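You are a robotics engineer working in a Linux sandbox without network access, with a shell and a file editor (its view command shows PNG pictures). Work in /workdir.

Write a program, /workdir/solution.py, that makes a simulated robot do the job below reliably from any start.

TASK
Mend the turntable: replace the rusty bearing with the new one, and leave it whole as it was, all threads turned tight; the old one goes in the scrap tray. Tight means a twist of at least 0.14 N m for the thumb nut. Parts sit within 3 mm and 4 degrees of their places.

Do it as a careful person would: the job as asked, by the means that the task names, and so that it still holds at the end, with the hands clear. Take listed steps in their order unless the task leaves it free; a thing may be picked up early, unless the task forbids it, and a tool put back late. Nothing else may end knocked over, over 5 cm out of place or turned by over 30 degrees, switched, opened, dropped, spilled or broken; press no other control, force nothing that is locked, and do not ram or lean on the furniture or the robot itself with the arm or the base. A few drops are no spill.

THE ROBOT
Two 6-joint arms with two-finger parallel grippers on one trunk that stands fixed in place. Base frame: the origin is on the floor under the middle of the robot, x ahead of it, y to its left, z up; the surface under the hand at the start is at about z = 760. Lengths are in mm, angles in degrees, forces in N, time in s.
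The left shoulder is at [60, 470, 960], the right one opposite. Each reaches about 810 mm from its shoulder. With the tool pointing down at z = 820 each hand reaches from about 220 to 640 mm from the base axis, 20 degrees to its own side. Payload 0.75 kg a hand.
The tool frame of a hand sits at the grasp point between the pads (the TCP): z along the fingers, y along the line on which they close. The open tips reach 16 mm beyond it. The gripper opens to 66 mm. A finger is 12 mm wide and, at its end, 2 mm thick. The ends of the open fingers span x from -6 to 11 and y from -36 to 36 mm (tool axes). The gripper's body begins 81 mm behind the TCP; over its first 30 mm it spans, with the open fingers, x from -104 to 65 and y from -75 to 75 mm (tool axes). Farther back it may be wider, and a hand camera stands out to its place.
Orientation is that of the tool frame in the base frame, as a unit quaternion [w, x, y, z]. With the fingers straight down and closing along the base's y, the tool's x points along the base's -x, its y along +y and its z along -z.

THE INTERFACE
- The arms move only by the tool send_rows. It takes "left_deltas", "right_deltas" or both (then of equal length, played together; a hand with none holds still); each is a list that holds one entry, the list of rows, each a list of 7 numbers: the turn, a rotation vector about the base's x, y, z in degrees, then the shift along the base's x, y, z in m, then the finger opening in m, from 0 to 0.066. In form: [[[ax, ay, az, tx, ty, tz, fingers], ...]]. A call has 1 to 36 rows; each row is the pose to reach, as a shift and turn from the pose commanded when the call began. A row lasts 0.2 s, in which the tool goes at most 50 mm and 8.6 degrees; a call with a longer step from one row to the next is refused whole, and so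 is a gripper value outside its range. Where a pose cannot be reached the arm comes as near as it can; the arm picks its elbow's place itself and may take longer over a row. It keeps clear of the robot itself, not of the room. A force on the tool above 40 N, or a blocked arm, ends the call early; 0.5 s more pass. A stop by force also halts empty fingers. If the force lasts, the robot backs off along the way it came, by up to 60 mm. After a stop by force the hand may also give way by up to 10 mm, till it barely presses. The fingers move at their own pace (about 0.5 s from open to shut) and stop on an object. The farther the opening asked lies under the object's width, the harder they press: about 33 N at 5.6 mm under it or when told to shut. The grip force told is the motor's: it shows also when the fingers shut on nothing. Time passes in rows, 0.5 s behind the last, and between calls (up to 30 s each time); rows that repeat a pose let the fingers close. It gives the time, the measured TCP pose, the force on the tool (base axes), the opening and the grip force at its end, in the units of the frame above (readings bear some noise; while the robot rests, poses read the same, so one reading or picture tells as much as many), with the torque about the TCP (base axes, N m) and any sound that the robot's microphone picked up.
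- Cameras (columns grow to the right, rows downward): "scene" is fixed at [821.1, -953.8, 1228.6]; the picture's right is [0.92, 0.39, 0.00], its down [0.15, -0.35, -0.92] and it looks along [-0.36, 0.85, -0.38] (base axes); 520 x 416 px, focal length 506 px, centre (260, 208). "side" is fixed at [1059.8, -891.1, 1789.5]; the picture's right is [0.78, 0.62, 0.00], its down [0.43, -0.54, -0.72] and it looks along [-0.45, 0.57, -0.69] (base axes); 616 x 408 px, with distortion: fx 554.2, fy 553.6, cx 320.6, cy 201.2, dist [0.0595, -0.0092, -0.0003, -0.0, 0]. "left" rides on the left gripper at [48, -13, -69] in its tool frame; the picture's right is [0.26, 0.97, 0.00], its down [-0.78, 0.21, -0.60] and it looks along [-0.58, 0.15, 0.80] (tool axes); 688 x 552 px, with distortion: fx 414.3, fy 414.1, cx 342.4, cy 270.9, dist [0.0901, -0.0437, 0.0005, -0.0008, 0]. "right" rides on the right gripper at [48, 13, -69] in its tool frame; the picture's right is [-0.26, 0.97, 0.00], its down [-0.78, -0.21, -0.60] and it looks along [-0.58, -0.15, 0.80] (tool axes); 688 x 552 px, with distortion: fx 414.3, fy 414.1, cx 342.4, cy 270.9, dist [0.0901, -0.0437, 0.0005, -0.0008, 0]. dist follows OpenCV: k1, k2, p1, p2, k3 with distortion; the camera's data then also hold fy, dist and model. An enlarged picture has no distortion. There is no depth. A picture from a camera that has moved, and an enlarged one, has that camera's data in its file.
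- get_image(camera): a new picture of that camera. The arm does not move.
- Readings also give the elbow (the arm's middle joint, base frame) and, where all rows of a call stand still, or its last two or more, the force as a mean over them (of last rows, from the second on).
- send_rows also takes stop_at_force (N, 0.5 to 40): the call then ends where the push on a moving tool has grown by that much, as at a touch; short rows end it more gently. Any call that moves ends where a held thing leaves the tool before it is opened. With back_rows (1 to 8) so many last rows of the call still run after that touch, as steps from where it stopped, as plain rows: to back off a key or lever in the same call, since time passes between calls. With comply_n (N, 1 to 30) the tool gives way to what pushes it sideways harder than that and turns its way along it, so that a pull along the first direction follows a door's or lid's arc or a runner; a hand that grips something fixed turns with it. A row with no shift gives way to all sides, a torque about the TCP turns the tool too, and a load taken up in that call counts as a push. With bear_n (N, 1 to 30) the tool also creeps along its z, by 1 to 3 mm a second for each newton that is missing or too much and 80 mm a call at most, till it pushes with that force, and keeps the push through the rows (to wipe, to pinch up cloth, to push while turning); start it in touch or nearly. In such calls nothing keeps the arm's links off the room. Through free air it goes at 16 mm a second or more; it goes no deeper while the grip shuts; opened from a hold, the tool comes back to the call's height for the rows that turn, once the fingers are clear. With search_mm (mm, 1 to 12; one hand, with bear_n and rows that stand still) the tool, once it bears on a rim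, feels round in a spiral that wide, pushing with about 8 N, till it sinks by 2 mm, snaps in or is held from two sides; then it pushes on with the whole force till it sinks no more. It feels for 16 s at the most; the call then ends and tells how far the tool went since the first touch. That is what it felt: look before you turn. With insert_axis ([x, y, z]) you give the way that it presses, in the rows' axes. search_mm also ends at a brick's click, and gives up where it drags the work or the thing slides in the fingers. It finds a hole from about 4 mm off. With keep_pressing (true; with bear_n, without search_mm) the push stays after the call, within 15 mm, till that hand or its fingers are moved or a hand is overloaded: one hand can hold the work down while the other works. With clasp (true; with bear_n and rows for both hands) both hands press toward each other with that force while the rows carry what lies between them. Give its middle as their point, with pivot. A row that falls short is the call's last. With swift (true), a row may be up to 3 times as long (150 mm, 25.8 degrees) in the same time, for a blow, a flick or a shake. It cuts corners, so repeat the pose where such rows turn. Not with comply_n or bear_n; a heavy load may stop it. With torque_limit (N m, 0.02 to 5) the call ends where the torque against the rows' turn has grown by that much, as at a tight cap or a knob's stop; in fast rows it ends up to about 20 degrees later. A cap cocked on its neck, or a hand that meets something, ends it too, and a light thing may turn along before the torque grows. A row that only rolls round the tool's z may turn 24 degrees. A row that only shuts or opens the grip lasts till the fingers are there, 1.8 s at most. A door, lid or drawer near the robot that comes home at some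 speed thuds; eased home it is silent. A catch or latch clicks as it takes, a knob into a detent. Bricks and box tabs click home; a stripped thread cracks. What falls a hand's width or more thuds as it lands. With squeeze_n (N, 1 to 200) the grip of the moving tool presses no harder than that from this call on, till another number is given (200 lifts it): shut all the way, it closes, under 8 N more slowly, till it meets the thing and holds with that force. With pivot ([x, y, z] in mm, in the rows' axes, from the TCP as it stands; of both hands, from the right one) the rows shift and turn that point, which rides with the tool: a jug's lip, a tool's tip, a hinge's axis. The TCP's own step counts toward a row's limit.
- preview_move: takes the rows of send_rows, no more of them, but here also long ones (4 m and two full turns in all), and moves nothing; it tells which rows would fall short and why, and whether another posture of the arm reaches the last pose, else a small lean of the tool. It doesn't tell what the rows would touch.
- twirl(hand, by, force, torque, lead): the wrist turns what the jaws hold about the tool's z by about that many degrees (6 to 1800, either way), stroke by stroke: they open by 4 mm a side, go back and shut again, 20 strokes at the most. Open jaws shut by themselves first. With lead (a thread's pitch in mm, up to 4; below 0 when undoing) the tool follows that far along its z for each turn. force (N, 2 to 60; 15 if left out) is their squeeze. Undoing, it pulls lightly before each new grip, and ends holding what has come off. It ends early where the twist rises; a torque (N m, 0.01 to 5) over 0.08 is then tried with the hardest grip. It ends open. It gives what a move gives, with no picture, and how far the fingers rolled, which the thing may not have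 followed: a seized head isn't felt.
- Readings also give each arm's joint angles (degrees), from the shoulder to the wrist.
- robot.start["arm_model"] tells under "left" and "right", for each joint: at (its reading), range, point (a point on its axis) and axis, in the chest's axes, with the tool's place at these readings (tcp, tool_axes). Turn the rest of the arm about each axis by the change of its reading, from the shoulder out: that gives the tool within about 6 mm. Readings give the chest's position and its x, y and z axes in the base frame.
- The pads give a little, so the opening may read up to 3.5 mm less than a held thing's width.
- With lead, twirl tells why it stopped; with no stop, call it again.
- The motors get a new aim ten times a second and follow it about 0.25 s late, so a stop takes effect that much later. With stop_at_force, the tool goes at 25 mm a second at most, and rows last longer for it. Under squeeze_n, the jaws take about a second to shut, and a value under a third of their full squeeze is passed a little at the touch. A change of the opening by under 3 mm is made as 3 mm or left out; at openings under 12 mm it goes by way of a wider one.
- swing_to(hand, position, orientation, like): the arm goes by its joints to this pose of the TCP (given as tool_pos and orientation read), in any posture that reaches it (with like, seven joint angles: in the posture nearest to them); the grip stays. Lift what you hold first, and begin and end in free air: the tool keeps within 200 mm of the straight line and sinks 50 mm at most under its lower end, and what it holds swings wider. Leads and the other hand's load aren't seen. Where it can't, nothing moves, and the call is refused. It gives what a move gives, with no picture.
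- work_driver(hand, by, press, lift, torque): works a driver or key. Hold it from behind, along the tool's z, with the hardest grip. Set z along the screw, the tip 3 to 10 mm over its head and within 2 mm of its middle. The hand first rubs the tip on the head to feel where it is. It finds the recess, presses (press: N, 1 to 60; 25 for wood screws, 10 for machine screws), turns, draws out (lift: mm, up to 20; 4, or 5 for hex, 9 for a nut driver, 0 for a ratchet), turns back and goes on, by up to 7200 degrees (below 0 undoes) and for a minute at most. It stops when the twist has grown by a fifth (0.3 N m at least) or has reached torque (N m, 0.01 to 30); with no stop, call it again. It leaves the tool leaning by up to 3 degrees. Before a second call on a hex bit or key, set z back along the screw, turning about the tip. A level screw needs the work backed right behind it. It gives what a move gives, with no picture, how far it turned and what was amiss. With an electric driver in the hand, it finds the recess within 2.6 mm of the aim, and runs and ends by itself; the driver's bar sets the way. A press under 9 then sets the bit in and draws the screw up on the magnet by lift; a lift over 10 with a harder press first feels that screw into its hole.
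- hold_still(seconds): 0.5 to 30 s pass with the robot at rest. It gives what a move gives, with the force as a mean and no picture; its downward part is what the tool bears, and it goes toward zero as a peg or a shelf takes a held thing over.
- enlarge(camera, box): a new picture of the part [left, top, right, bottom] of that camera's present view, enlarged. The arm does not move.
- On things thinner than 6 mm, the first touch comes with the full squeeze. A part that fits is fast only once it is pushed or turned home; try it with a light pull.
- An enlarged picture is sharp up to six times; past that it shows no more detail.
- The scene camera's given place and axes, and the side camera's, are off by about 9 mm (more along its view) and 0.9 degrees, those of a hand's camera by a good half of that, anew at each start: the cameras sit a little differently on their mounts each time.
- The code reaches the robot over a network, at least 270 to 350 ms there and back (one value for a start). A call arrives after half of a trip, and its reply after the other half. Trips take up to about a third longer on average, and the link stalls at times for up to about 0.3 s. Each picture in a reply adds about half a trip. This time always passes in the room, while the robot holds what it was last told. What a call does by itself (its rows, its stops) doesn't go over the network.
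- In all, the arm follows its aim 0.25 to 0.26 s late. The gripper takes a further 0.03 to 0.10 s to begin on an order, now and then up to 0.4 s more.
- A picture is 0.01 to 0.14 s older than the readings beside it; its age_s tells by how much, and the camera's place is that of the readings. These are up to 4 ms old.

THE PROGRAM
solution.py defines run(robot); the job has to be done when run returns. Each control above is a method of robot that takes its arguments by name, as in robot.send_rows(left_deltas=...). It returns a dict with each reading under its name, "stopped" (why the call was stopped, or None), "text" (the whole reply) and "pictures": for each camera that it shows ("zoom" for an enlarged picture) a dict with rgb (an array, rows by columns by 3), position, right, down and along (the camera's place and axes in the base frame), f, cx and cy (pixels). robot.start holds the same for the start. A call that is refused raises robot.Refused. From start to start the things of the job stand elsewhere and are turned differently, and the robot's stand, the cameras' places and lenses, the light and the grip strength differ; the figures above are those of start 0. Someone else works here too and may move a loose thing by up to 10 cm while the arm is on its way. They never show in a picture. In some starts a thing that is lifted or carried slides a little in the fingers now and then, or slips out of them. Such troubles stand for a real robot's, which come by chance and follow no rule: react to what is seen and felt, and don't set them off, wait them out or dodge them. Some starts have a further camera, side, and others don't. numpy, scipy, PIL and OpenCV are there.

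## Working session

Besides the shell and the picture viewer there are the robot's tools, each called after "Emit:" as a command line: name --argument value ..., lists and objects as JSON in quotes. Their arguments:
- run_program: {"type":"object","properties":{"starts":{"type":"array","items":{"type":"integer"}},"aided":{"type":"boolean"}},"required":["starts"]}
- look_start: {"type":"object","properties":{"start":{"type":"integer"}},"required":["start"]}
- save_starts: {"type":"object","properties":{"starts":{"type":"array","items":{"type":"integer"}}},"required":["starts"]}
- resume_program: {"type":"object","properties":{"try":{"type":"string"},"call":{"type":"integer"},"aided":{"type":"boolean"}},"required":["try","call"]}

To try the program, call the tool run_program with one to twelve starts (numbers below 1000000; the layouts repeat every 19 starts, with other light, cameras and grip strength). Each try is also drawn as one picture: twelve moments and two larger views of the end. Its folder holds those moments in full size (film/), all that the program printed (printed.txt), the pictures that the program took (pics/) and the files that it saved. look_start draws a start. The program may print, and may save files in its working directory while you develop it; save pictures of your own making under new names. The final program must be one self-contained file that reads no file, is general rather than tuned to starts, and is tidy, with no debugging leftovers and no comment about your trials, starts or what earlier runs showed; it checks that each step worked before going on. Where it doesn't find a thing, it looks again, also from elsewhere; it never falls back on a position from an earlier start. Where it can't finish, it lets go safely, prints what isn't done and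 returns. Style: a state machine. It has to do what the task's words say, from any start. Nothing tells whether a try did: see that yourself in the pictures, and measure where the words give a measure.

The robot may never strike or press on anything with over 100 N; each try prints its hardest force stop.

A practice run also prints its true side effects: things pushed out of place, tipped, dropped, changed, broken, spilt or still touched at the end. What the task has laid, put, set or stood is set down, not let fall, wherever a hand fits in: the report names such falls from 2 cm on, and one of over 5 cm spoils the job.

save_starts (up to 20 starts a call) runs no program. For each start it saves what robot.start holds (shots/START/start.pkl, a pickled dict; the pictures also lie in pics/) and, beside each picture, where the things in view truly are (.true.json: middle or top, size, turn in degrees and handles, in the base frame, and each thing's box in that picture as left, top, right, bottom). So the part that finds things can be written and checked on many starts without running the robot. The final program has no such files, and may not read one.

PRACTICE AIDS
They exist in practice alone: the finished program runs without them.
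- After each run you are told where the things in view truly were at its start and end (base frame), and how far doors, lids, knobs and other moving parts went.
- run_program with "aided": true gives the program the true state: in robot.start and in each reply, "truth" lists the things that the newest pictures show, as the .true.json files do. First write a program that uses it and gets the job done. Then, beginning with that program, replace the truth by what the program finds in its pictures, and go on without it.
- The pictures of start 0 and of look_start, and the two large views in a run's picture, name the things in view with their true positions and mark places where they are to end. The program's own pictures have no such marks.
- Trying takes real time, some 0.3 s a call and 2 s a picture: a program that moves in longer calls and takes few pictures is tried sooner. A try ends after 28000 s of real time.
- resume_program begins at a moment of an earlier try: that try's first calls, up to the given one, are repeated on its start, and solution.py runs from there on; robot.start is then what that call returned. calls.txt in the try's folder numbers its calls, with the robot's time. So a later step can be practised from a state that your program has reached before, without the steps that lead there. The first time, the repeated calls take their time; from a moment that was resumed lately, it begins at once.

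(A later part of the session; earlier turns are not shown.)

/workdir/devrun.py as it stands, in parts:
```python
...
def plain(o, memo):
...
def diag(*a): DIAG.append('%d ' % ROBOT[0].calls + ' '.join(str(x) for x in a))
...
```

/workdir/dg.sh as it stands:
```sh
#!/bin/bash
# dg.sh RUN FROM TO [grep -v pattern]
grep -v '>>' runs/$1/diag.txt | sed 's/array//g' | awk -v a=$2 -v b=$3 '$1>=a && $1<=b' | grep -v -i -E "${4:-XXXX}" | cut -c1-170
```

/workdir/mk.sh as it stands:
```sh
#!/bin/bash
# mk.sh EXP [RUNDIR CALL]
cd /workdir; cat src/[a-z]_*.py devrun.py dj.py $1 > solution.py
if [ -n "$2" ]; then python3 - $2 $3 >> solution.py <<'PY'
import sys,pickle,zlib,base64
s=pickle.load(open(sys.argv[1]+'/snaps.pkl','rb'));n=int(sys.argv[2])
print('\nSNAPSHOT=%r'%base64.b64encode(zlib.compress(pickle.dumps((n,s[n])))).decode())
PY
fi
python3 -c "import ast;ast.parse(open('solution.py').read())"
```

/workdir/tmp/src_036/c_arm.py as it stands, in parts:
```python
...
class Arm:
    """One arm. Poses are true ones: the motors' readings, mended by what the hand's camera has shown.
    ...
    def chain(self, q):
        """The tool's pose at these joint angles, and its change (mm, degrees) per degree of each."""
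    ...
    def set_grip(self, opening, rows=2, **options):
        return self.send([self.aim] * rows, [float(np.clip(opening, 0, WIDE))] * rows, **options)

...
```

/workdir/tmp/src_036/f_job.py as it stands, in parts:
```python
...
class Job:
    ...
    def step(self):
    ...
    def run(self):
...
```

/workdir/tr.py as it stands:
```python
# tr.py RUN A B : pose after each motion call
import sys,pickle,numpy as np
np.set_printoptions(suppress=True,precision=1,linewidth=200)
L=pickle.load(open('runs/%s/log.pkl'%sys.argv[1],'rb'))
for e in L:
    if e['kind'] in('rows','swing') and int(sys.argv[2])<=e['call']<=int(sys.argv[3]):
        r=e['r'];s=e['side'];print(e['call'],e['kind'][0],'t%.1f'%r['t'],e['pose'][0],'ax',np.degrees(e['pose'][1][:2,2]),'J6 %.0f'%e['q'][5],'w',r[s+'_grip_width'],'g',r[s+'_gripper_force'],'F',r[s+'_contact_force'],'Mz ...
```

```bash
cd /workdir && python3 tr.py 036_start64 256 263 | cut -c1-110; python3 tr.py 031_start34 414 419| cut -c1-110; grep -n STOP runs/027_start10/diag.txt | cut -c1-60;  bash dg.sh 036_start64 255 275 'fits|hop' | cut -c1-150
```

```text
256 s t392.9 [319.1 -66.4 802.5] ax [-0.1 -0. ] J6 57 w 54.0 g 0.1 F [2.4, 2.0, 4.7] Mz 0.05 
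257 s t394.0 [318.9 -66.2 793.4] ax [-0.1 -0. ] J6 57 w 54.0 g 0.0 F [2.3, 2.6, 4.6] Mz 0.02 
258 s t395.2 [318.8 -66.4 789.4] ax [-0.1 -0. ] J6 57 w 54.0 g 0.2 F [1.7, 2.5, 5.0] Mz 0.01 
259 r t396.6 [319.  -66.4 788.5] ax [-0.  -0.1] J6 57 w 33.2 g 33.4 F [1.0, 1.1, 7.0] Mz 0.0 {'squeeze_n': 200
260 s t397.8 [318.9 -66.6 799.8] ax [0.1 0. ] J6 57 w 33.2 g 33.6 F [-0.2, -2.3, -8.8] Mz -0.03 
262 r t399.9 [319.2 -66.3 808. ] ax [ 0.1 -0. ] J6 57 w 0.0 g 23.4 F [-3.3, -3.5, -1.1] Mz -0.01 
263 s t401.0 [318.9 -66.3 807.9] ax [0. 0.] J6 57 w 0.0 g 23.6 F [2.7, 5.1, -0.2] Mz 0.02 
414 r t570.9 [232.9 363.8 786.8] ax [-0.1 -0.1] J6 -11 w 26.8 g 30.4 F [1.6, -0.8, 12.8] Mz -0.03 {'squeeze_n'
415 s t572.1 [234.8 362.9 801.7] ax [ 0.7 -0.5] J6 -11 w 26.8 g 30.7 F [-2.9, 0.7, -11.6] Mz -0.01 
417 r t574.4 [234.8 361.8 864.3] ax [ 1.7 -1.1] J6 -11 w 27.8 g 0.0 F [-2.3, -0.7, -9.0] Mz -0.03 
418 r t575.7 [235.1 362.2 864.9] ax [ 1.6 -1.1] J6 -11 w 0.0 g 23.8 F [-1.8, -0.9, 1.4] Mz -0.02 
419 s t576.8 [235.2 362.1 865.2] ax [ 1.7 -1.2] J6 -11 w 0.0 g 24.9 F [4.5, -1.7, -5.1] Mz 0.07 
312:311 STOP stopped in row 4 (left hand): the held thing le
255 sight right rusty bearing [316.11 -66.49 781.12] ax [ 0.07 -0.49] d [8.11 5.51 0.12] true (([308., -72., 781.]), 0)
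261 hold rusty bearing [ 3.05 -0.21 20.14] ax [-0.13 -0.61] world ax [ 0.02 -0.7 ] d [8.51 6.47 0.14] true (([308., -73., 781.]), 0) w 33.2
261 took rusty bearing right e19 lean 0 yaw 0 to [ 485.74 -154.62  785.  ] 15
262 STOP stopped in row 1 (right hand): the held thing left the tool; the commanded pose is now the measured one
262 ===== OLD_OFF
267  travel right [ 301.48 -113.51  963.91] yaw 73 err [ 1.6   0.61  0.05  0.34 -0.32 -0.11]
269  travel right [312.85 -73.22 855.33] yaw 57 err [-0.28 -1.03  0.69  0.01  0.11  0.22]
272  travel right [318.81 -66.52 879.99] yaw -0 err [-0.15  0.53  0.29  0.3  -0.33  0.3 ]
273 sight right rusty bearing [315.89 -67.16 783.02] ax [ 0.73 -0.83] d [7.89 5.84 2.02] true (([308., -73., 781.]), 0)
274  travel right [318.79 -67.16 813.02] yaw 0 err [-0.5   0.6   1.42  0.06 -0.17 -0.09]
275 sight right rusty bearing [316.17 -66.96 781.2 ] ax [ 0.22 -0.4 ] d [8.17 6.04 0.2 ] true (([308., -73., 781.]), 0)
```

```bash
cd /workdir && cat > e19.py <<'E'
# whole job with injected drops
import random
def main(robot):
    J=STATE.get('J') or Job(robot);STATE['J']=J;marks=[];step=Job.step;rng=random.Random(str(robot.start['left_tool_pos'])+'SEED');drops=[]
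    def step2(self):
        SNAPS[robot.calls]=plain(STATE,{});marks.append('%s@%d'%(J.state.name,robot.calls));diag('=====',J.state.name);step(self)
    Job.step=step2
    send=Arm.send
    def send2(self,aims,grips=None,**o):
        part=self.held
        if part and grips is None and len(aims)>1 and not o and not SNAPSHOT and part not in drops and J.failures==0 and rng.random()<CHANCE[part.name[0]]*len(aims):
            drops.append(part);k=rng.randrange(len(aims));z=(self.chain(aims[k]+self.offsets)[0]*self.hold).p
            send(self,aims[:k+1]+[aims[min(k+1,len(aims)-1)]],[0]*k+[min(part.grip.width+7,66)]*2);self.set_grip(self.grip,1);self.set_grip(0)
            print('DROP',part.name,z.round(),'@%d'%robot.calls);diag('DROP',part.name,z);return 'dropped'
        return send(self,aims,grips,**o)
    Arm.send=send2
    try: J.run()
    finally: diag(*marks)
CHANCE=dict(w=.01,p=.012,t=.03,r=.02,n=.03)
E
./mk.sh e19.py
```

```text
(no output)
```

Emit:
run_program --starts '[70,71]' --aided true

```text
start 70: the program ran to its end; ended at 934 s after 636 calls; force stops 0; side effects: none; picture: runs/037_start70/film.png
truly, at the start (base frame, mm): turntable foot middle [394.0, 60.0, 824.0], turned -93.0 degrees; new bearing middle [357.0, -68.0, 776.0], turned -37.0 degrees; turntable plate middle [394.0, 60.0, 843.0], turned -93.0 degrees; wooden bat middle [394.0, 60.0, 867.0], turned -93.0 degrees; thumb nut middle [394.0, 60.0, 872.0], turned -93.0 degrees; rusty bearing middle [394.0, 60.0, 816.0], turned -93.0 degrees; whirler scrap top [473.0, -147.0, 774.0], turned -88.0 degrees; repair board middle [407.0, 76.0, 778.0], turned -88.0 degrees; scrap tray middle [473.0, -147.0, 783.0], turned -88.0 degrees
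truly, at the end (base frame, mm): turntable foot middle [394.0, 60.0, 824.0], turned -93.0 degrees; new bearing middle [394.0, 60.0, 816.0], turned -33.0 degrees; turntable plate middle [394.0, 59.0, 843.0], turned -91.0 degrees; wooden bat middle [395.0, 59.0, 867.0], turned -93.0 degrees; thumb nut middle [394.0, 60.0, 872.0], turned -156.0 degrees; rusty bearing middle [503.0, -135.0, 780.0], turned -79.0 degrees; whirler scrap top [475.0, -147.0, 774.0], turned -89.0 degrees; turntable leaflet middle [364.0, -547.0, 893.0], turned -89.0 degrees; repair board middle [407.0, 76.0, 778.0], turned -88.0 degrees
DROP thumb nut [316. 298. 918.] @186
Trouble while trying to take the thumb nut off: the thumb nut slipped out of the fingers
Trouble while trying to put the rusty bearing in the scrap tray: the rusty bearing slipped out of the fingers
DROP new bearing [368. -48. 935.] @307
Trouble while trying to fit the new bearing: the new bearing slipped out of the fingers
Trouble while trying to fit the new bearing: the new bearing slipped out of the fingers
Trouble while trying to put the thumb nut back: the thumb nut slipped out of the fingers
The turntable is mended, and the rusty bearing is in the scrap tray.

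start 71: the program ran to its end; ended at 883 s after 547 calls; force stops 0; side effects: none; picture: runs/037_start71/film.png
truly, at the start (base frame, mm): turntable foot middle [396.0, 140.0, 824.0], turned -122.0 degrees; new bearing middle [428.0, -28.0, 776.0], turned 178.0 degrees; turntable plate middle [396.0, 140.0, 843.0], turned -122.0 degrees; wooden bat middle [396.0, 140.0, 867.0], turned -122.0 degrees; thumb nut middle [396.0, 140.0, 872.0], turned -122.0 degrees; rusty bearing middle [396.0, 140.0, 816.0], turned -122.0 degrees; whirler scrap top [522.0, -35.0, 774.0], turned -89.0 degrees; scrap tray middle [522.0, -35.0, 783.0], turned -89.0 degrees; repair board middle [459.0, 189.0, 778.0], turned -89.0 degrees; turntable leaflet middle [448.0, -365.0, 893.0], turned -94.0 degrees
truly, at the end (base frame, mm): turntable foot middle [396.0, 139.0, 824.0], turned -122.0 degrees; new bearing middle [397.0, 139.0, 816.0], turned 163.0 degrees; turntable plate middle [448.0, 192.0, 800.0], turned -133.0 degrees; wooden bat middle [502.0, 408.0, 806.0], turned -121.0 degrees; thumb nut middle [362.0, 274.0, 776.0], turned -108.0 degrees; rusty bearing middle [521.0, -34.0, 780.0], turned -134.0 degrees; whirler scrap top [522.0, -35.0, 774.0], turned -89.0 degrees; turntable leaflet middle [448.0, -365.0, 893.0], turned -94.0 degrees
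DROP thumb nut [363. 307. 891.] @176
Trouble while trying to take the thumb nut off: the thumb nut slipped out of the fingers
DROP rusty bearing [407. 144. 917.] @238
Trouble while trying to put the rusty bearing in the scrap tray: the rusty bearing slipped out of the fingers
DROP new bearing [443. -27. 903.] @334
Trouble while trying to fit the new bearing: the new bearing slipped out of the fingers
DROP plate [445. 175. 973.] @417
Trouble while trying to put the plate back: the plate slipped out of the fingers
Trouble while trying to put the plate back: the plate is nowhere to be seen
Trouble while trying to put the plate back: the plate is nowhere to be seen
Trouble while trying to put the plate back: the plate is nowhere to be seen
Trouble while trying to put the plate back: the plate is nowhere to be seen
Trouble while trying to put the plate back: the plate is nowhere to be seen
Not done: put the plate back; put the thumb nut back; tighten the thumb nut; put the bat back; check the work and clear the hands.
```

```bash
cd /workdir && ls && cat mk.sh && wc -l src/*.py && cat src/a_geom.py src/b_view.py
```

```text
an1.py
an10.py
an11.py
an12.py
an13.py
an14.py
an15.py
an16.py
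an17.py
an17b.py
an18.py
an19.py
an2.py
an20.py
an21.py
an22.py
an23.py
an24.py
an25.py
an26.py
an3.py
an4.py
an5.py
an6.py
an7.py
an8.py
an9.py
ba.py
dev.py
devrun.py
dg.sh
dj.py
e1.py
e10.py
e11.py
e12.py
e13.py
e14.py
e15.py
e16.py
e17.py
e18.py
e19.py
e2.py
e3.py
e4.py
e5.py
e6.py
e7.py
e8.py
e9.py
ed.py
eh.py
hs.py
kin.py
lib0.py
mk.sh
mont.py
pc.py
pics
plot.py
runs
shots
sm.py
solution.py
src
start0
tab.py
tg.py
tj.py
tmp
tr.py
#!/bin/bash
# mk.sh EXP [RUNDIR CALL]
cd /workdir; cat src/[a-z]_*.py devrun.py dj.py $1 > solution.py
if [ -n "$2" ]; then python3 - $2 $3 >> solution.py <<'PY'
import sys,pickle,zlib,base64
s=pickle.load(open(sys.argv[1]+'/snaps.pkl','rb'));n=int(sys.argv[2])
print('\nSNAPSHOT=%r'%base64.b64encode(zlib.compress(pickle.dumps((n,s[n])))).decode())
PY
fi
python3 -c "import ast;ast.parse(open('solution.py').read())"
  124 src/a_geom.py
  123 src/b_view.py
  259 src/c_arm.py
  211 src/d_parts.py
  490 src/e_site.py
  358 src/f_job.py
 1565 total
from collections import namedtuple
from enum import Enum

import cv2
import numpy as np
from scipy.spatial import cKDTree
from scipy.spatial.transform import Rotation

UP = np.array([0.0, 0.0, 1.0])


class Trouble(Exception):
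    """A step did not work out."""


# ---------------------------------------------------------------- geometry

def turn(vector):
    """Rotation matrix of a rotation vector in degrees."""
    return cv2.Rodrigues(np.radians(np.asarray(vector, float)))[0]


def turn_vector(matrix):
    return Rotation.from_matrix(matrix).as_rotvec(degrees=True)


def unit(vector):
    return vector / np.linalg.norm(vector, axis=-1, keepdims=True)


def heading(degrees):
    return np.array([np.cos(np.radians(degrees)), np.sin(np.radians(degrees)), 0.0])


def bearing_of(vector):
    return np.degrees(np.arctan2(vector[1], vector[0]))


def wrapped(degrees):
    return (degrees + 180) % 360 - 180


def angle_between(a, b):
    return np.degrees(np.arccos(np.clip(unit(a) @ unit(b), -1, 1)))


def turn_onto(a, b):
    """The smallest rotation that takes direction a to direction b."""
    axis = np.cross(a, b)
    return turn(axis / max(np.linalg.norm(axis), 1e-12) * angle_between(a, b))


def at_height(point, z):
    return np.array([point[0], point[1], z], float)


def gap(a, b):
    """Horizontal distance of two points."""
    return float(np.hypot(a[0] - b[0], a[1] - b[1]))


def distance_to_rod(points, a, b):
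    """How near the points come to the stretch from a to b."""
    share = np.clip((points - a) @ (b - a) / ((b - a) @ (b - a)), 0, 1)
    return np.linalg.norm(points - a - share[:, None] * (b - a), axis=1).min(initial=np.inf)


def pointing_down(yaw, lean=0.0):
    """Tool axes with the fingers down and the camera looking towards yaw; lean tips the fingers that way."""
    return turn([0, 0, yaw]) @ turn([0, -lean, 0]) @ np.diag([-1.0, 1.0, -1.0])


def lattice(*ranges):
    return np.stack(np.meshgrid(*ranges), -1).reshape(-1, len(ranges))


def line(a, b, count):
    """An outline (points, tangents) along a straight edge."""
    return a + (np.arange(count)[:, None] + 0.5) / count * (b - a), np.tile(unit(b - a), (count, 1))


def arc(radius, z, count, middle=0.0, half=180.0):
    angles = np.radians(middle + half * ((2 * np.arange(count) + 1) / count - 1))
    x, y = np.cos(angles), np.sin(angles)
    return np.stack([radius * x, radius * y, np.full(count, z)], 1), np.stack([-y, x, 0 * x], 1)


def join(outlines):
    return tuple(map(np.concatenate, zip(*outlines)))


def rectangle(middle, half, spacing):
    """The outline of a level rectangle, with points about so many mm apart."""
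    corners = middle + np.array([[-1, -1, 0], [1, -1, 0], [1, 1, 0], [-1, 1, 0]]) * [*half, 0]
    return join([line(a, b, int(np.linalg.norm(b - a) / spacing) + 1) for a, b in zip(corners, np.roll(corners, 1, 0))])


class Pose:
    """A rigid frame: origin p and axes R (columns)."""

    def __init__(self, p, R=np.eye(3)):
        self.p, self.R = np.array(p, float), np.array(R, float)

    def __mul__(self, other):
        return Pose(self.to_outer(other.p), self.R @ other.R)

    def inverse(self):
        return Pose(-self.p @ self.R, self.R.T)

    def to_outer(self, points):
        return points @ self.R.T + self.p

    def to_inner(self, points):
        return (points - self.p) @ self.R

    def shifted(self, offset):
        return Pose(self.p + offset, self.R)

    def towards(self, other, share):
        return Pose(self.p + share * (other.p - self.p), turn(share * turn_vector(other.R @ self.R.T)) @ self.R)

    @property
    def axis(self):
        return self.R[:, 2]


# ---------------------------------------------------------------- pictures

class View:
    """One picture with its lens. Points are given in the camera's own frame."""

    def __init__(self, picture):
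        self.rgb = np.asarray(picture["rgb"], np.float32)
        self.height, self.width = self.rgb.shape[:2]
        self.focal = np.array([picture["f"], picture.get("fy", picture["f"])], float)
        self.centre = np.array([picture["cx"], picture["cy"]], float) - 0.5
        self.dist = np.array(picture.get("dist", np.zeros(5)), float)
        axes = np.array([picture["right"], picture["down"], picture["along"]], float).T
        self.stated = self.pose = Pose(picture["position"], Rotation.from_matrix(axes).as_matrix())
        self.tone = cv2.GaussianBlur(100 * np.log(self.rgb + 25), (0, 0), 0.8)
        self.hidden = np.zeros((self.height, self.width), np.uint8)
        self.fields = {}

    def pixels(self, points):
        xy = np.clip(points[..., :2] / np.maximum(points[..., 2:], 1.0), -3, 3)
        k1, k2, p1, p2, k3 = self.dist
        x, y = xy[..., 0], xy[..., 1]
        r2 = np.minimum(x * x + y * y, 1.5)
        gain = 1 + r2 * (k1 + r2 * (k2 + r2 * k3))
        bent = np.stack([x * gain + 2 * p1 * x * y + p2 * (r2 + 2 * x * x),
                         y * gain + p1 * (r2 + 2 * y * y) + 2 * p2 * x * y], -1)
        return bent * self.focal + self.centre

    def project(self, points):
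        """Pixels of points in the base frame."""
        return self.pixels(self.pose.to_inner(np.asarray(points, float)))

    @staticmethod
    def sample(image, pixels, mode=cv2.INTER_LINEAR, outside=0):
        flat = np.asarray(pixels, np.float32).reshape(-1, 2)
        grid = np.pad(flat, ((0, -len(flat) % 1024), (0, 0))).reshape(-1, 1024, 2)
        found = cv2.remap(image, grid, None, mode, borderValue=outside)
        return found.reshape(-1, *image.shape[2:])[:len(flat)].reshape(pixels.shape[:-1] + image.shape[2:])

    def shows(self, pixels, margin=4):
        inside = np.all((pixels > margin) & (pixels < np.array([self.width, self.height]) - 1 - margin), -1)
        return inside & (self.sample(self.hidden, pixels, cv2.INTER_NEAREST) == 0)

    def hide(self, points, margin=4):
        """Leaves the hull of some points out of all searches."""
        points = points[points[:, 2] > 3]
        if len(points) > 2:
            hull = cv2.convexHull(np.round(self.pixels(points)).astype(np.int32))
            cv2.fillConvexPoly(self.hidden, hull, 1)
            cv2.polylines(self.hidden, [hull], True, 1, 2 * margin)
            self.fields = {}

    def edge_field(self, blur):
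        """The direction of edges as a doubled angle, of length 1 on a clear edge."""
        if blur not in self.fields:
            dx = cv2.Sobel(self.tone, cv2.CV_32F, 1, 0, scale=1 / 8)
            dy = cv2.Sobel(self.tone, cv2.CV_32F, 0, 1, scale=1 / 8)
            xx, yy, xy = (dx * dx).sum(2), (dy * dy).sum(2), (dx * dy).sum(2)
            field = np.dstack([xx - yy, 2 * xy]) / (xx + yy + 16)[..., None] * (self.hidden == 0)[..., None]
            self.fields[blur] = cv2.GaussianBlur(field, (0, 0), blur)
        return self.fields[blur]

    def outline(self, points, tangents):
        pixels = self.pixels(points)
        along = self.pixels(points + 0.1 * tangents) - pixels + 1e-9
        return pixels, unit(np.stack([-along[..., 1], along[..., 0]], -1))

    def agreement(self, points, tangents, blur):
        """How well the picture's edges run along each of many candidate outlines."""
        pixels, normal = self.outline(points, tangents)
        field = self.sample(self.edge_field(blur), pixels)
        nx, ny = normal[..., 0], normal[..., 1]
        return (field[..., 0] * (nx * nx - ny * ny) + field[..., 1] * 2 * nx * ny).mean(-1)

    def edges_near(self, pixels, normal, reach):
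        """Offsets along each normal of the three strongest edges, and their strengths."""
        steps = np.arange(-reach - 1.5, reach + 1.51, 0.5)
        across = pixels[:, None] + steps[:, None] * normal[:, None]
        side = np.stack([normal[:, 1], -normal[:, 0]], -1)[:, None]
        profile = sum(self.sample(self.tone, across + k * side) for k in (-3, -1.5, 0, 1.5, 3)) / 5
        level = np.exp(profile / 100)
        slope = np.linalg.norm(level[:, 4:] - level[:, :-4], axis=2) / 2
        left, mid, right = slope[:, :-2], slope[:, 1:-1], slope[:, 2:]
        offset = steps[3:-3] + 0.25 * (left - right) / np.minimum(left - 2 * mid + right, -1e-6)
        strength = 100 * mid / level[:, 3:-3].mean(2)
        strength *= (mid > left) & (mid >= right) & self.shows(across[:, 3:-3])
        best = np.argsort(-strength, 1)[:, :3]
        return np.take_along_axis(offset, best, 1), np.take_along_axis(strength, best, 1)


Fit = namedtuple("Fit", "x support visible")


def fit_outlines(sights, guess, spread, reaches, prior=None):
    """Fits x so that in each (view, shape) the outline shape(x) -> (points, tangents) lies on edges.

    x is held to the prior within its spread. support is the share of the visible outline that found an edge.
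    """
    x = np.array(guess, float)
    prior = x.copy() if prior is None else prior
    stiffness = np.diag(1 / np.square(np.asarray(spread, float)))
    for reach in reaches:
        parts = []
        for view, shape in sights:
            pixels, normal = view.outline(*shape(x))
            slopes = np.stack([((view.pixels(shape(x + step)[0]) - pixels) * normal).sum(1) / 0.01
                               for step in 0.01 * np.eye(len(x))], 1)
            parts.append((slopes, view.shows(pixels), *view.edges_near(pixels, normal, reach)))
        slopes, visible, offset, strength = map(np.concatenate, zip(*parts))
        trust = strength ** 2 / (strength ** 2 + 16) * (strength > 1.5) * visible[:, None]
        trust *= np.sqrt(strength / (strength[:, :1] + 1e-6))
        change = np.zeros(len(x))
        for scale in np.geomspace(0.6 * reach, max(0.6, 0.2 * reach), 6):
            miss = offset - (slopes @ change)[:, None]
            weight = trust / (1 + (miss / scale) ** 2) ** 2
            pick = np.arange(len(miss)), weight.argmax(1)
            miss, weight = miss[pick], weight[pick]
            change += np.linalg.solve(slopes.T @ (weight[:, None] * slopes) + stiffness,
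                                      slopes.T @ (weight * miss) + stiffness @ (prior - x - change))
        x += change
    on_edge = (np.abs(miss) < 1.2) & (trust[pick] > 0.15)
    return Fit(x, on_edge.sum() / max(visible.sum(), 1), visible.mean())
```

```bash
cd /workdir && cat src/c_arm.py src/d_parts.py
```

```text
# ---------------------------------------------------------------- arms

JOINTS = [0, 1, 3, 4, 5, 6]     # the third reading is no joint
TIP = 16.0                      # the fingertips' reach beyond the TCP
WIDE = 66.0
STIFFNESS = np.array([3.0, 4.4, 4.5, 2.0, 0.8, 0.25])     # of the joints, N m a degree
FRICTION = np.array([0.14, 0.52, 0.38, 0.12, 0.12, 0.22])  # how far an aim must lie beyond a joint to move it, degrees
SHOULDER = np.eye(6)[1]                                   # it sags and drags the more, the farther the arm reaches
FINEST = np.array([0.04, 0.08, 0.08, 0.12, 0.12, 0.3])    # the least step that a joint is moved for, degrees


def finger_outline(opening):
    """The straight edges of both fingers that the hand's camera sees, in tool axes."""
    front, back = np.array([7.95, opening / 2 - 0.1, TIP]), np.array([-2.15, opening / 2 - 0.1, TIP])
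    outer = front + [0, 1.6, 0]
    edges = [(outer, np.array([5.75, 13.4, -30]), 20), (front, back - front, 10), (back, np.array([-10.55, 2.9, -30]), 20)]
    return join([line((start + 0.08 * way) * [1, k, 1], (start + 0.92 * way) * [1, k, 1], count)
                 for k in (-1, 1) for start, way, count in edges])


def finger_hulls(opening):
    blade = np.array([[8, 0, TIP], [-2.2, 0, TIP], [8, 1.6, TIP], [18, 24, -36], [18, 5, -36],
                      [-23, 6, -44], [-23, 27, -44]])
    root = np.array([[18, 5, -34], [26, 5, -40], [28, 5, -50], [26, 28, -40], [28, 30, -50], [18, 26, -34],
                     [-23, 6, -44], [-23, 30, -50], [-28, 7, -62], [15, 7, -62]])
    return [(part + [0, opening / 2, 0]) * [1, k, 1] for k in (-1, 1) for part in (blade, root)]


class Arm:
    """One arm. Poses are true ones: the motors' readings, mended by what the hand's camera has shown.

    A joint only moves once its aim lies beyond its friction, so each aim is sent ahead by that much.
    """

    def __init__(self, robot, side):
        self.robot, self.side = robot, side
        start, model = robot.start, robot.start["arm_model"][side]
        chest = np.array(start["chest position"])
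        self.zero = np.array(model["at"])[JOINTS]
        self.limits = np.array(model["range"])[JOINTS]
        self.axes = unit(np.array(model["axis"])[JOINTS])
        self.points = np.array(model["point"])[JOINTS] + chest
        self.home = Pose(np.array(model["tcp"]) + chest, Rotation.from_matrix(np.array(model["tool_axes"]).T).as_matrix())
        self.shoulder = self.points[1]
        self.outward = np.sign(self.shoulder[1])
        camera = View(start["pictures"][side]).stated
        self.mount = self.stated_mount = Pose([48, -13 * self.outward, -69], self.home.R.T @ camera.R)
        self.camera_bias = camera.p - (self.home * self.mount).p
        self.offsets, self.mark = np.zeros(6), np.zeros(2)
        self.doubt = np.diag(np.square([0.5, 1.0, 1.5, 2.5, 2.5, 4.0, 1000, 1000]))
        self.q = self.zero.copy()
        self.read(start)
        self.aim, self.aim_known = self.q.copy(), False
        self.sag = np.array([0.0, -0.05, -0.33, 0.0, -0.03, 0.0])
        self.load, self.load_centre = 0.0, np.zeros(3)
        self.grip = WIDE

    # -- kinematics

    def chain(self, q):
        """The tool's pose at these joint angles, and its change (mm, degrees) per degree of each."""
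        link, axes, points = Pose(np.zeros(3)), [], []
        for axis, point, angle in zip(self.axes, self.points, q - self.zero):
            axes.append(link.R @ axis)
            points.append(link.to_outer(point))
            rotation = turn(axis * angle)
            link = link * Pose(point - rotation @ point, rotation)
        tool = link * self.home
        return tool, np.vstack([np.radians(np.cross(axes, tool.p - points)).T, np.transpose(axes)])

    def solve(self, pose, near):
        """Joint angles of a pose in the posture of near, or None."""
        q = np.array(near, float)
        for _ in range(60):
            tool, jacobian = self.chain(q)
            miss = np.append(pose.p - tool.p, turn_vector(pose.R @ tool.R.T))
            if np.abs(miss).max() < 1e-3:
                return q
            step = np.linalg.solve(jacobian.T @ jacobian + 1e-5 * np.eye(6), jacobian.T @ miss)
            q += step * min(1.0, 15 / np.abs(step).max())
            q[2] = max(q[2], 4.0)
        return None

    @property
    def pose(self):
        return self.chain(self.q + self.offsets)[0]

    # -- readings

    def read(self, reply):
        key = self.side + "_"
        q = np.array(reply[key + "joint angles"])[JOINTS]
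        tool, jacobian = self.chain(q)
        rows = np.vstack([jacobian[:3] / 0.2, np.eye(6) / 0.04])
        misses = np.append((np.array(reply[key + "tool_pos"]) - tool.p) / 0.2, np.zeros(6))
        self.q = q + np.linalg.lstsq(rows, misses, rcond=None)[0]
        self.opening = reply[key + "grip_width"]
        self.grip_force = reply[key + "gripper_force"]
        self.moment = np.array(reply[key + "moment"])
        self.reply = reply

    def look(self):
        view = View(self.robot.get_image(camera=self.side)["pictures"][self.side])
        stated_tool = view.stated.shifted(-self.camera_bias) * self.stated_mount.inverse()
        q = self.solve(stated_tool, self.q)
        if q is not None:
            self.q = q
        view.pose = self.pose * self.mount
        view.opening = self.opening
        return view

    def look_past_fingers(self):
        view = self.look()
        for hull in finger_hulls(self.opening):
            view.hide(self.mount.to_inner(hull))
        return view

    # -- calibration

    def fit_mount(self, views):
        """Finds the camera's true place on the hand from the fingers' outlines."""
        shifts = lattice(*[np.arange(-reach, reach + 0.1, 1.5) for reach in (24, 15, 27)])
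        score = 0
        for view in views:
            points, tangents = finger_outline(view.opening)
            seen = self.stated_mount.to_inner(points[None, ::2] - shifts[:, None])
            score = score + view.agreement(seen, tangents[::2] @ self.stated_mount.R, 4)

        def mount(x):
            return Pose(self.stated_mount.p + x[:3], turn(x[3:]) @ self.stated_mount.R)

        def shape(view):
            points, tangents = finger_outline(view.opening)
            return lambda x: (mount(x).to_inner(points), tangents @ mount(x).R)

        found = fit_outlines([(view, shape(view)) for view in views], np.append(shifts[score.argmax()], np.zeros(3)),
                             [30, 30, 30, 1, 1, 1], (12, 8, 5, 3, 2, 2))
        if found.support > 0.7:
            self.mount = mount(found.x)
        return found.support > 0.7

    def new_mark(self, place, doubt):
        """Tells the calibration where the turntable stands, to within so many mm."""
        self.mark = np.array(place[:2], float)
        self.doubt[6:], self.doubt[:, 6:] = 0, 0
        self.doubt[6:, 6:] = np.eye(2) * doubt ** 2

    def calibrate(self, view, seen, level):
        """Mends the joints' offsets and the mark, so that a disc that was seen lies flat at its level on the mark."""
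        in_camera = view.pose.inverse() * seen

        def miss(x):
            disc = self.chain(self.q + x[:6])[0] * self.mount * in_camera
            return np.append(disc.p - [x[6], x[7], level], np.degrees(disc.axis[:2]))

        self.doubt[:6, :6] += np.eye(6) * 0.1 ** 2
        distance = np.linalg.norm(in_camera.p)
        noise = np.diag(np.square([0.003 * distance] * 3 + [0.1 + 0.001 * distance] * 2))
        x = before = np.append(self.offsets, self.mark)
        for _ in range(3):
            slopes = np.stack([(miss(x + step) - miss(x)) / 0.01 for step in 0.01 * np.eye(8)], 1)
            gain = self.doubt @ slopes.T @ np.linalg.inv(slopes @ self.doubt @ slopes.T + noise)
            x = before - gain @ (miss(x) - slopes @ (x - before))
        self.offsets, self.mark = x[:6], x[6:]
        self.doubt -= gain @ slopes @ self.doubt
        view.pose = self.pose * self.mount
        return view.pose * in_camera

    # -- motion

    def joints_for(self, pose, near):
        """The motors' readings at a true pose."""
        q = self.solve(pose, near + self.offsets)
        if q is not None:
            q = wrapped(q - self.offsets)
        if q is None or np.any(q < self.limits[:, 0]) or np.any(q > self.limits[:, 1]):
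            raise Trouble("the %s arm can't reach %s" % (self.side, np.round(pose.p)))
        return q

    def slack(self, q):
        """The aim under which no joint pushes either way at q, and the friction that lies on both sides of it."""
        tool, jacobian = self.chain(q)
        weight, reach = -self.load * UP / 1000, gap(tool.p, self.shoulder) / 1000
        torques = np.degrees(jacobian[:3].T @ weight) + jacobian[3:].T @ np.cross(tool.R @ self.load_centre, weight)
        return q + self.sag - 2.9 * reach * SHOULDER - torques / STIFFNESS, FRICTION + 1.4 * reach * SHOULDER

    def neutral(self, q):
        return self.slack(q)[0]

    def send(self, aims, grips=None, **options):
        """Plays rows of joint aims and openings. Returns why the robot stopped them, or None."""
        if not self.aim_known:
            self.swing(self.neutral(self.q))
        grips = [self.grip] * len(aims) if grips is None else grips
        for first in range(0, len(aims), 36):
            origin, rows = self.chain(self.aim)[0], []
            for aim, self.grip in zip(aims[first:first + 36], grips[first:]):
                pose = self.chain(aim)[0]
                rows.append([*turn_vector(pose.R @ origin.R.T).tolist(), *((pose.p - origin.p) / 1000).tolist(),
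                             self.grip / 1000])
            self.read(self.robot.send_rows(**{self.side + "_deltas": [rows]}, **options))
            self.aim, self.aim_known = aim, not self.reply["stopped"]
            if self.reply["stopped"]:
                self.aim = self.neutral(self.q)
                return self.reply["stopped"]
        return None

    def swing(self, aim):
        """Sets the aim outright: finer than rows, but not in a straight line. For short ways."""
        pose = self.chain(aim)[0]
        x, y, z, w = Rotation.from_matrix(pose.R).as_quat().tolist()
        self.read(self.robot.swing_to(hand=self.side, position=pose.p.tolist(), orientation=[w, x, y, z],
                                      like=np.insert(aim, 2, 0).tolist()))
        self.aim, self.aim_known = aim, not self.reply["stopped"]
        return self.reply["stopped"]

    def follow(self, poses):
        """Goes through true poses, one a row. Returns why it was stopped, or None."""
        q, aims = self.q, [self.aim if self.aim_known else self.neutral(self.q)]
        for pose in poses:
            goal = self.joints_for(pose, q)
            way = np.sign(goal - q) * (np.abs(goal - q) > FINEST.min())
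            neutral, friction = self.slack(goal)
            aim = neutral + np.where(way == 0, np.clip(aims[-1] - neutral, -friction, friction), way * friction)
            idle = aim - aims[-1] - (goal - q)
            if len(aims) == 1 and np.abs(idle).max() > 0.7:
                aims.append(aims[0] + 0.8 * idle)
            a, b = self.chain(aims[-1])[0], self.chain(aim)[0]
            count = int(max(np.linalg.norm(b.p - a.p) / 46, np.linalg.norm(turn_vector(b.R @ a.R.T)) / 8)) + 1
            aims += list(np.linspace(aims[-1], aim, count + 1)[1:])
            q = np.where(way == 0, q, goal)
        return self.send(aims[1:])

    def hop(self, pose, trim=False):
        """Makes a short, fine move. A trim, in free air, also learns how far the joints sag."""
        before, goal = self.q, self.joints_for(pose, self.q)
        way = np.sign(goal - before) * (np.abs(goal - before) > FINEST)
        neutral, friction = self.slack(np.where(way == 0, before, goal))
        stopped = self.swing(neutral + way * friction * (0.95 if trim else 1))
        if trim and not stopped:
            lead = self.aim - self.neutral(self.q)
            surprise = lead - way * friction
            dragged = (way != 0) & ((way * (self.q - before) > 0.08) | (way * surprise > 0))
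            self.sag += 0.15 * np.where(dragged, surprise, lead - np.clip(lead, -friction, friction))
        return stopped

    def relax(self):
        """Takes the push off all joints."""
        self.swing(self.neutral(self.q))

    def set_grip(self, opening, rows=2, **options):
        return self.send([self.aim] * rows, [float(np.clip(opening, 0, WIDE))] * rows, **options)

    def roll(self, to, step=23.0, **options):
        """Rolls the wrist to a joint angle, step degrees a row."""
        goal = np.append(self.aim[:5], to)
        return self.send(list(np.linspace(self.aim, goal, int(abs(to - self.aim[5]) / step) + 2))[1:], **options)


# ---------------------------------------------------------------- the things of the job

TABLE_TOP, BOARD_TOP = 760.0, 770.0
BOARD_HALF = np.array([140.0, 310.0])
RAIL_REST = np.array([50.0, 220.0, 25.0])       # the middle of the rails' top, on the board
TRAY_HALF = np.array([60.0, 50.0])
TRAY_FLOOR, TRAY_RIM = 4.0, 26.0
THREAD, PITCH = 7.0, 1.25                       # how far the nut rises till it is free, and how far in a turn

# How a part is gripped: its width there, the opening on the way in, how far the tips go below its top,
# where its axis lies in the tool's x and y, and its weight.
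Grip = namedtuple("Grip", "width opening depth x y weight")


class Thing:
    """Something to keep clear of; body holds points on its upper faces."""

    def __init__(self, name, body):
        self.name, self.body = name, body


class Part(Thing):
    """A round part. Its frame lies in the middle of its top, with z along its axis.

    seat is the height of its top over the board when it is mounted. rims are circles (radius, z) that show all
    round, skirts are circles that show on the camera's side only, and shafts are cylinders (radius, z, z).
    colour tells whether the red, green and blue of its top are right, and match is the least that a sighting needs.
    """

    def __init__(self, name, radius, height, seat, rims, skirts=(), shafts=(), grip=None, colour=None, match=0.6):
        super().__init__(name, np.vstack([arc(r, z, int(6 + 0.7 * r))[0] for rim, z in rims for r in np.arange(rim, 0, -14)]))
        self.radius, self.height, self.seat, self.grip = radius, height, seat, grip
        self.rims, self.skirts, self.shafts, self.colour, self.match = rims, skirts, shafts, colour, match
        self.hull = np.vstack([arc(r + 0.6, z, 24)[0] for r, z in [*rims, *skirts]])

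    def outline(self, eye):
        """The edges that show from eye, in the part's frame."""
        side, distance = bearing_of(eye), max(np.hypot(eye[0], eye[1]), 1e-6)

        def half_seen(radius):
            return np.degrees(np.arccos(min(radius / distance, 1.0)))

        edges = [arc(radius, z, int(16 + 1.4 * radius)) for radius, z in self.rims]
        edges += [arc(radius, z, int((16 + 1.4 * radius) * half_seen(radius) / 180), side, half_seen(radius))
                  for radius, z in self.skirts if half_seen(radius) > 30]
        for radius, low, high in self.shafts:
            for sign in (-1, 1):
                foot = radius * heading(side + sign * half_seen(radius))
                edges.append(line(foot + low * UP, foot + high * UP, int(3 + (high - low) / 3)))
        return join(edges)

    def has_its_colour(self, view, pose):
        pixels = view.project(pose.to_outer(arc(0.7 * self.radius, 0, 24)[0]))
        colours = view.sample(view.rgb, pixels)[view.shows(pixels)] + 5
        return self.colour is None or len(colours) > 0 and self.colour(*np.median(colours, 0))


FOOT = Part("foot", 62, 107, 107, rims=[(61.85, -102.6), (29.8, -91.0), (2.87, 0)],
            shafts=[(5.95, -42, -15), (4.0, -9, -2)])
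OLD = Part("rusty bearing", 17.5, 11, 51, rims=[(17.35, 0), (6.6, 0)], skirts=[(17.3, -10.3)],
           grip=Grip(34, 54, 8.5, 2.9, 0, 0.5), colour=lambda r, g, b: r > 1.48 * g, match=0.52)
NEW = Part("new bearing", 17.5, 11, 51, rims=[(16.9, 0), (7.15, 0)], skirts=OLD.skirts,
           grip=OLD.grip, colour=lambda r, g, b: max(r, g, b) < 1.5 * min(r, g, b), match=0.57)
PLATE = Part("plate", 56, 44, 95, rims=[(54.95, -9.0), (19.8, 0), (6.4, 0)], skirts=[(21.0, -1.2)],
             grip=Grip(41.5, 58, 7, 2.9, 0, 3.5))
NUT = Part("thumb nut", 14, 12, 108, rims=[(12.95, 0), (4.05, 0)], skirts=[(13.7, -11.6)],
           grip=Grip(26.5, 38, 9.5, 0, 0, 0.4), colour=lambda r, g, b: g * g > 1.3 * r * b or b > 130)
BAT = Part("wooden bat", 78, 22, 108, rims=[(77.9, -1.0), (21.75, -1.3)], skirts=[(77.9, -21.5)],
           grip=Grip(56.3, 61, 7, 2.9, -50.5, 3.8), colour=lambda r, g, b: r > 1.35 * b)

RAIL_EDGES = join([rectangle(RAIL_REST + [0, y, 0], (50, 5.5), 6) for y in (-35, 35)])
RAILS = Thing("rails", RAIL_EDGES[0])
TRAY = Thing("scrap tray", np.vstack([rectangle(TRAY_RIM * UP, TRAY_HALF - inset, 7)[0] for inset in (0, 3)]))
# The leaflet's easel stands just past the board's right end; this ridge holds it with room to spare.
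EASEL = Thing("leaflet", np.array([[x, -BOARD_HALF[1] - y, z] for y in (25, 60, 110, 160, 220, 280, 340, 400)
                                   for z in np.linspace(0, 255, 13) for x in np.linspace(-145 + 0.53 * z, 100 - 0.2 * z, 9)]))


# ---------------------------------------------------------------- finding them in pictures

# match tells how well the visible share of the outline lies on edges and runs along them, from 0 to 1.
Sighting = namedtuple("Sighting", "pose match visible")


def refine(view, part, guess, shift=(20, 20, 20), tilt=5.0, reaches=(8, 5, 3, 2), prior=None):
    """Fits a part's pose to the edges near a guess; shift and tilt say how far it may leave the prior."""
    prior = prior or guess
    points, tangents = part.outline(guess.to_inner(view.pose.p))

    def pose(x):
        return Pose(guess.p + x[:3], guess.R @ turn([x[3], x[4], 0]))

    def shape(x):
        placed = view.pose.inverse() * pose(x)
        return placed.to_outer(points), tangents @ placed.R.T

    lean = turn_vector(turn_onto(UP, guess.R.T @ prior.axis))
    found = fit_outlines([(view, shape)], np.zeros(5), [*shift, tilt, tilt], reaches, np.append(prior.p - guess.p, lean[:2]))
    fitted, along = shape(found.x)
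    shown = view.shows(view.pixels(fitted))
    agreement = view.agreement(fitted[shown], along[shown], 0.8) if shown.any() else 0.0
    return Sighting(pose(found.x), (found.support + agreement) / 2, found.visible)


def peaks(grid, score, apart, count):
    """The indices of the best scores that lie well apart on a grid."""
    score = score.copy()
    for _ in range(count):
        best = score.argmax()
        if score[best] == -np.inf:
            return
        yield best
        score[np.linalg.norm(grid[:, :2] - grid[best, :2], axis=1) < apart] = -np.inf


def candidates(view, part, guess, across, rise, count):
    """The places within across mm of a guess (and rise mm above or below) where a part's outline fits best."""
    pixel = np.linalg.norm(guess.p - view.pose.p) / view.focal[0]
    step = max(3.5 * pixel, across / 45)
    steps = np.arange(-(across // step), across // step + 1) * step
    heights = np.linspace(-rise, rise, 1 + 2 * int(rise * part.radius / (3.5 * view.focal[0] * pixel ** 2) + 0.7))
    ray = (guess.p - view.pose.p) / min(guess.p[2] - view.pose.p[2], -30)
    grid = lattice(steps, steps, heights if len(heights) > 1 else [0])
    shifts = grid * [1, 1, 0] + grid[:, 2:] * ray
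    points, tangents = part.outline(guess.to_inner(view.pose.p))
    every = len(points) // 50 + 1
    points, tangents = view.pose.to_inner(guess.to_outer(points[::every])), tangents[::every] @ guess.R.T @ view.pose.R
    blur = float(np.clip(np.round(0.6 * step / pixel), 2, 6))
    score = np.concatenate([view.agreement(points + block[:, None] @ view.pose.R, tangents, blur)
                            for block in np.array_split(shifts, len(shifts) // 4000 + 1)])
    return [guess.shifted(shifts[best]) for best in peaks(grid, score, 2.2 * step, count)]


def search(view, part, guess, across, rise=8.0, tilt=3.0, allowed=lambda point: True):
    """The pose of a part around a guess, or None if nothing there looks like it."""
    found = [refine(view, part, start, (50, 50, rise / 2), tilt, (10, 6, 4, 2, 2),
                    Pose(at_height(start.p, guess.p[2]), guess.R))
             for start in candidates(view, part, guess, across, rise, 4 + int(across / 25))]
    found = [s for s in found if s.match > part.match and s.visible > 0.3 and allowed(s.pose.p)
             and part.has_its_colour(view, s.pose)]
    return max(found, key=lambda s: s.match * s.visible ** 0.5).pose if found else None


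def on_board(x):
    """The pose at (x, y, yaw) on the level of the board."""
    return Pose([x[0], x[1], BOARD_TOP], turn([0, 0, x[2]]))


def flat_shape(view, outline):
    """An outline as the camera has it, for each (x, y, yaw) on the board."""
    def shape(x):
        placed = view.pose.inverse() * on_board(x)
        return placed.to_outer(outline[0]), outline[1] @ placed.R.T
    return shape


def find_board(views, point):
    """The pose of the board, which has this point on it, from its edges and its rails; or None."""
    outline = join([rectangle(np.zeros(3), BOARD_HALF, 15), RAIL_EDGES])
    sights = [(view, flat_shape(view, outline)) for view in views]
    shifts, yaws = lattice(np.arange(-98, 99, 7.0), np.arange(-210, 211, 7.0), [0]), np.arange(-10, 10.1, 2)
    score = np.zeros((len(yaws), len(shifts)))
    for row, yaw in zip(score, yaws):
        for view, shape in sights:
            seen, along = shape(at_height(point, yaw))
            row += view.agreement(seen[::2] + shifts[:, None] @ view.pose.R, along[::2], 4)
    grid = np.vstack([at_height(point, yaw) + shifts for yaw in yaws])
    found = max((fit_outlines(sights, grid[best], [30, 30, 5], (10, 6, 4, 3, 3)) for best in peaks(grid, score.ravel(), 12, 8)),
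                key=lambda fit: (fit.support - 0.25) * fit.visible)
    return on_board(found.x) if found.support > 0.4 else None


def redness(view, points):
    """1 where a point looks as red as the tray, -1 where it doesn't, 0 where it is hidden."""
    pixels = view.project(points)
    return np.sign(view.sample(view.tone, pixels) @ [1, -2, 1] - 35) * view.shows(pixels)


def tray_match(view, middles, yaw):
    """How well a tray at each of these places matches the picture: red within its rim, and not red around it."""
    R = turn([0, 0, yaw])
    eye = (view.pose.p - middles.mean(0)) @ R
    inside = np.vstack([rectangle(TRAY_RIM * UP, TRAY_HALF - inset, 14)[0] for inset in (3, 6, 11, 20)])
    around = np.vstack([rectangle(np.zeros(3), TRAY_HALF + margin, 14)[0] for margin in (1, 4, 9)])
    facing = np.any((np.abs(around[:, :2]) > TRAY_HALF) & (np.sign(around[:, :2]) * eye[:2] > TRAY_HALF), 1)
    around[~facing, 2] = TRAY_RIM
    signs = np.repeat([1, -1], [len(inside), len(around)])
    return (redness(view, np.vstack([inside, around]) @ R.T + middles[:, None]) * signs).mean(1)


def tray_is_at(view, tray):
    floor = tray.to_outer(lattice(*[np.arange(10 - half, half - 9, 10) for half in TRAY_HALF], [TRAY_FLOOR]))
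    red = redness(view, floor)
    return red.sum() > 0.75 * np.abs(red).sum()


def find_tray(view, board):
    """The pose of the tray, from its colour; or None."""
    spots = board.to_outer(lattice(*[np.arange(-half, half, 8) for half in BOARD_HALF + 40], [TRAY_RIM / 2]))
    red = spots[redness(view, spots) > 0]
    if len(red) < 80:
        return None
    middles = lattice(np.arange(-26, 27, 2), np.arange(-26, 27, 2), [0]) + at_height(np.median(red, 0), BOARD_TOP)
    yaws = np.arange(0, 180, 3)
    score = np.array([tray_match(view, middles, yaw) for yaw in yaws])
    best = score.max(1).argmax()
    if score.max() < 0.65:
        return None
    return on_board(at_height(middles[score[best] > score.max() - 0.02].mean(0), yaws[best]))
```

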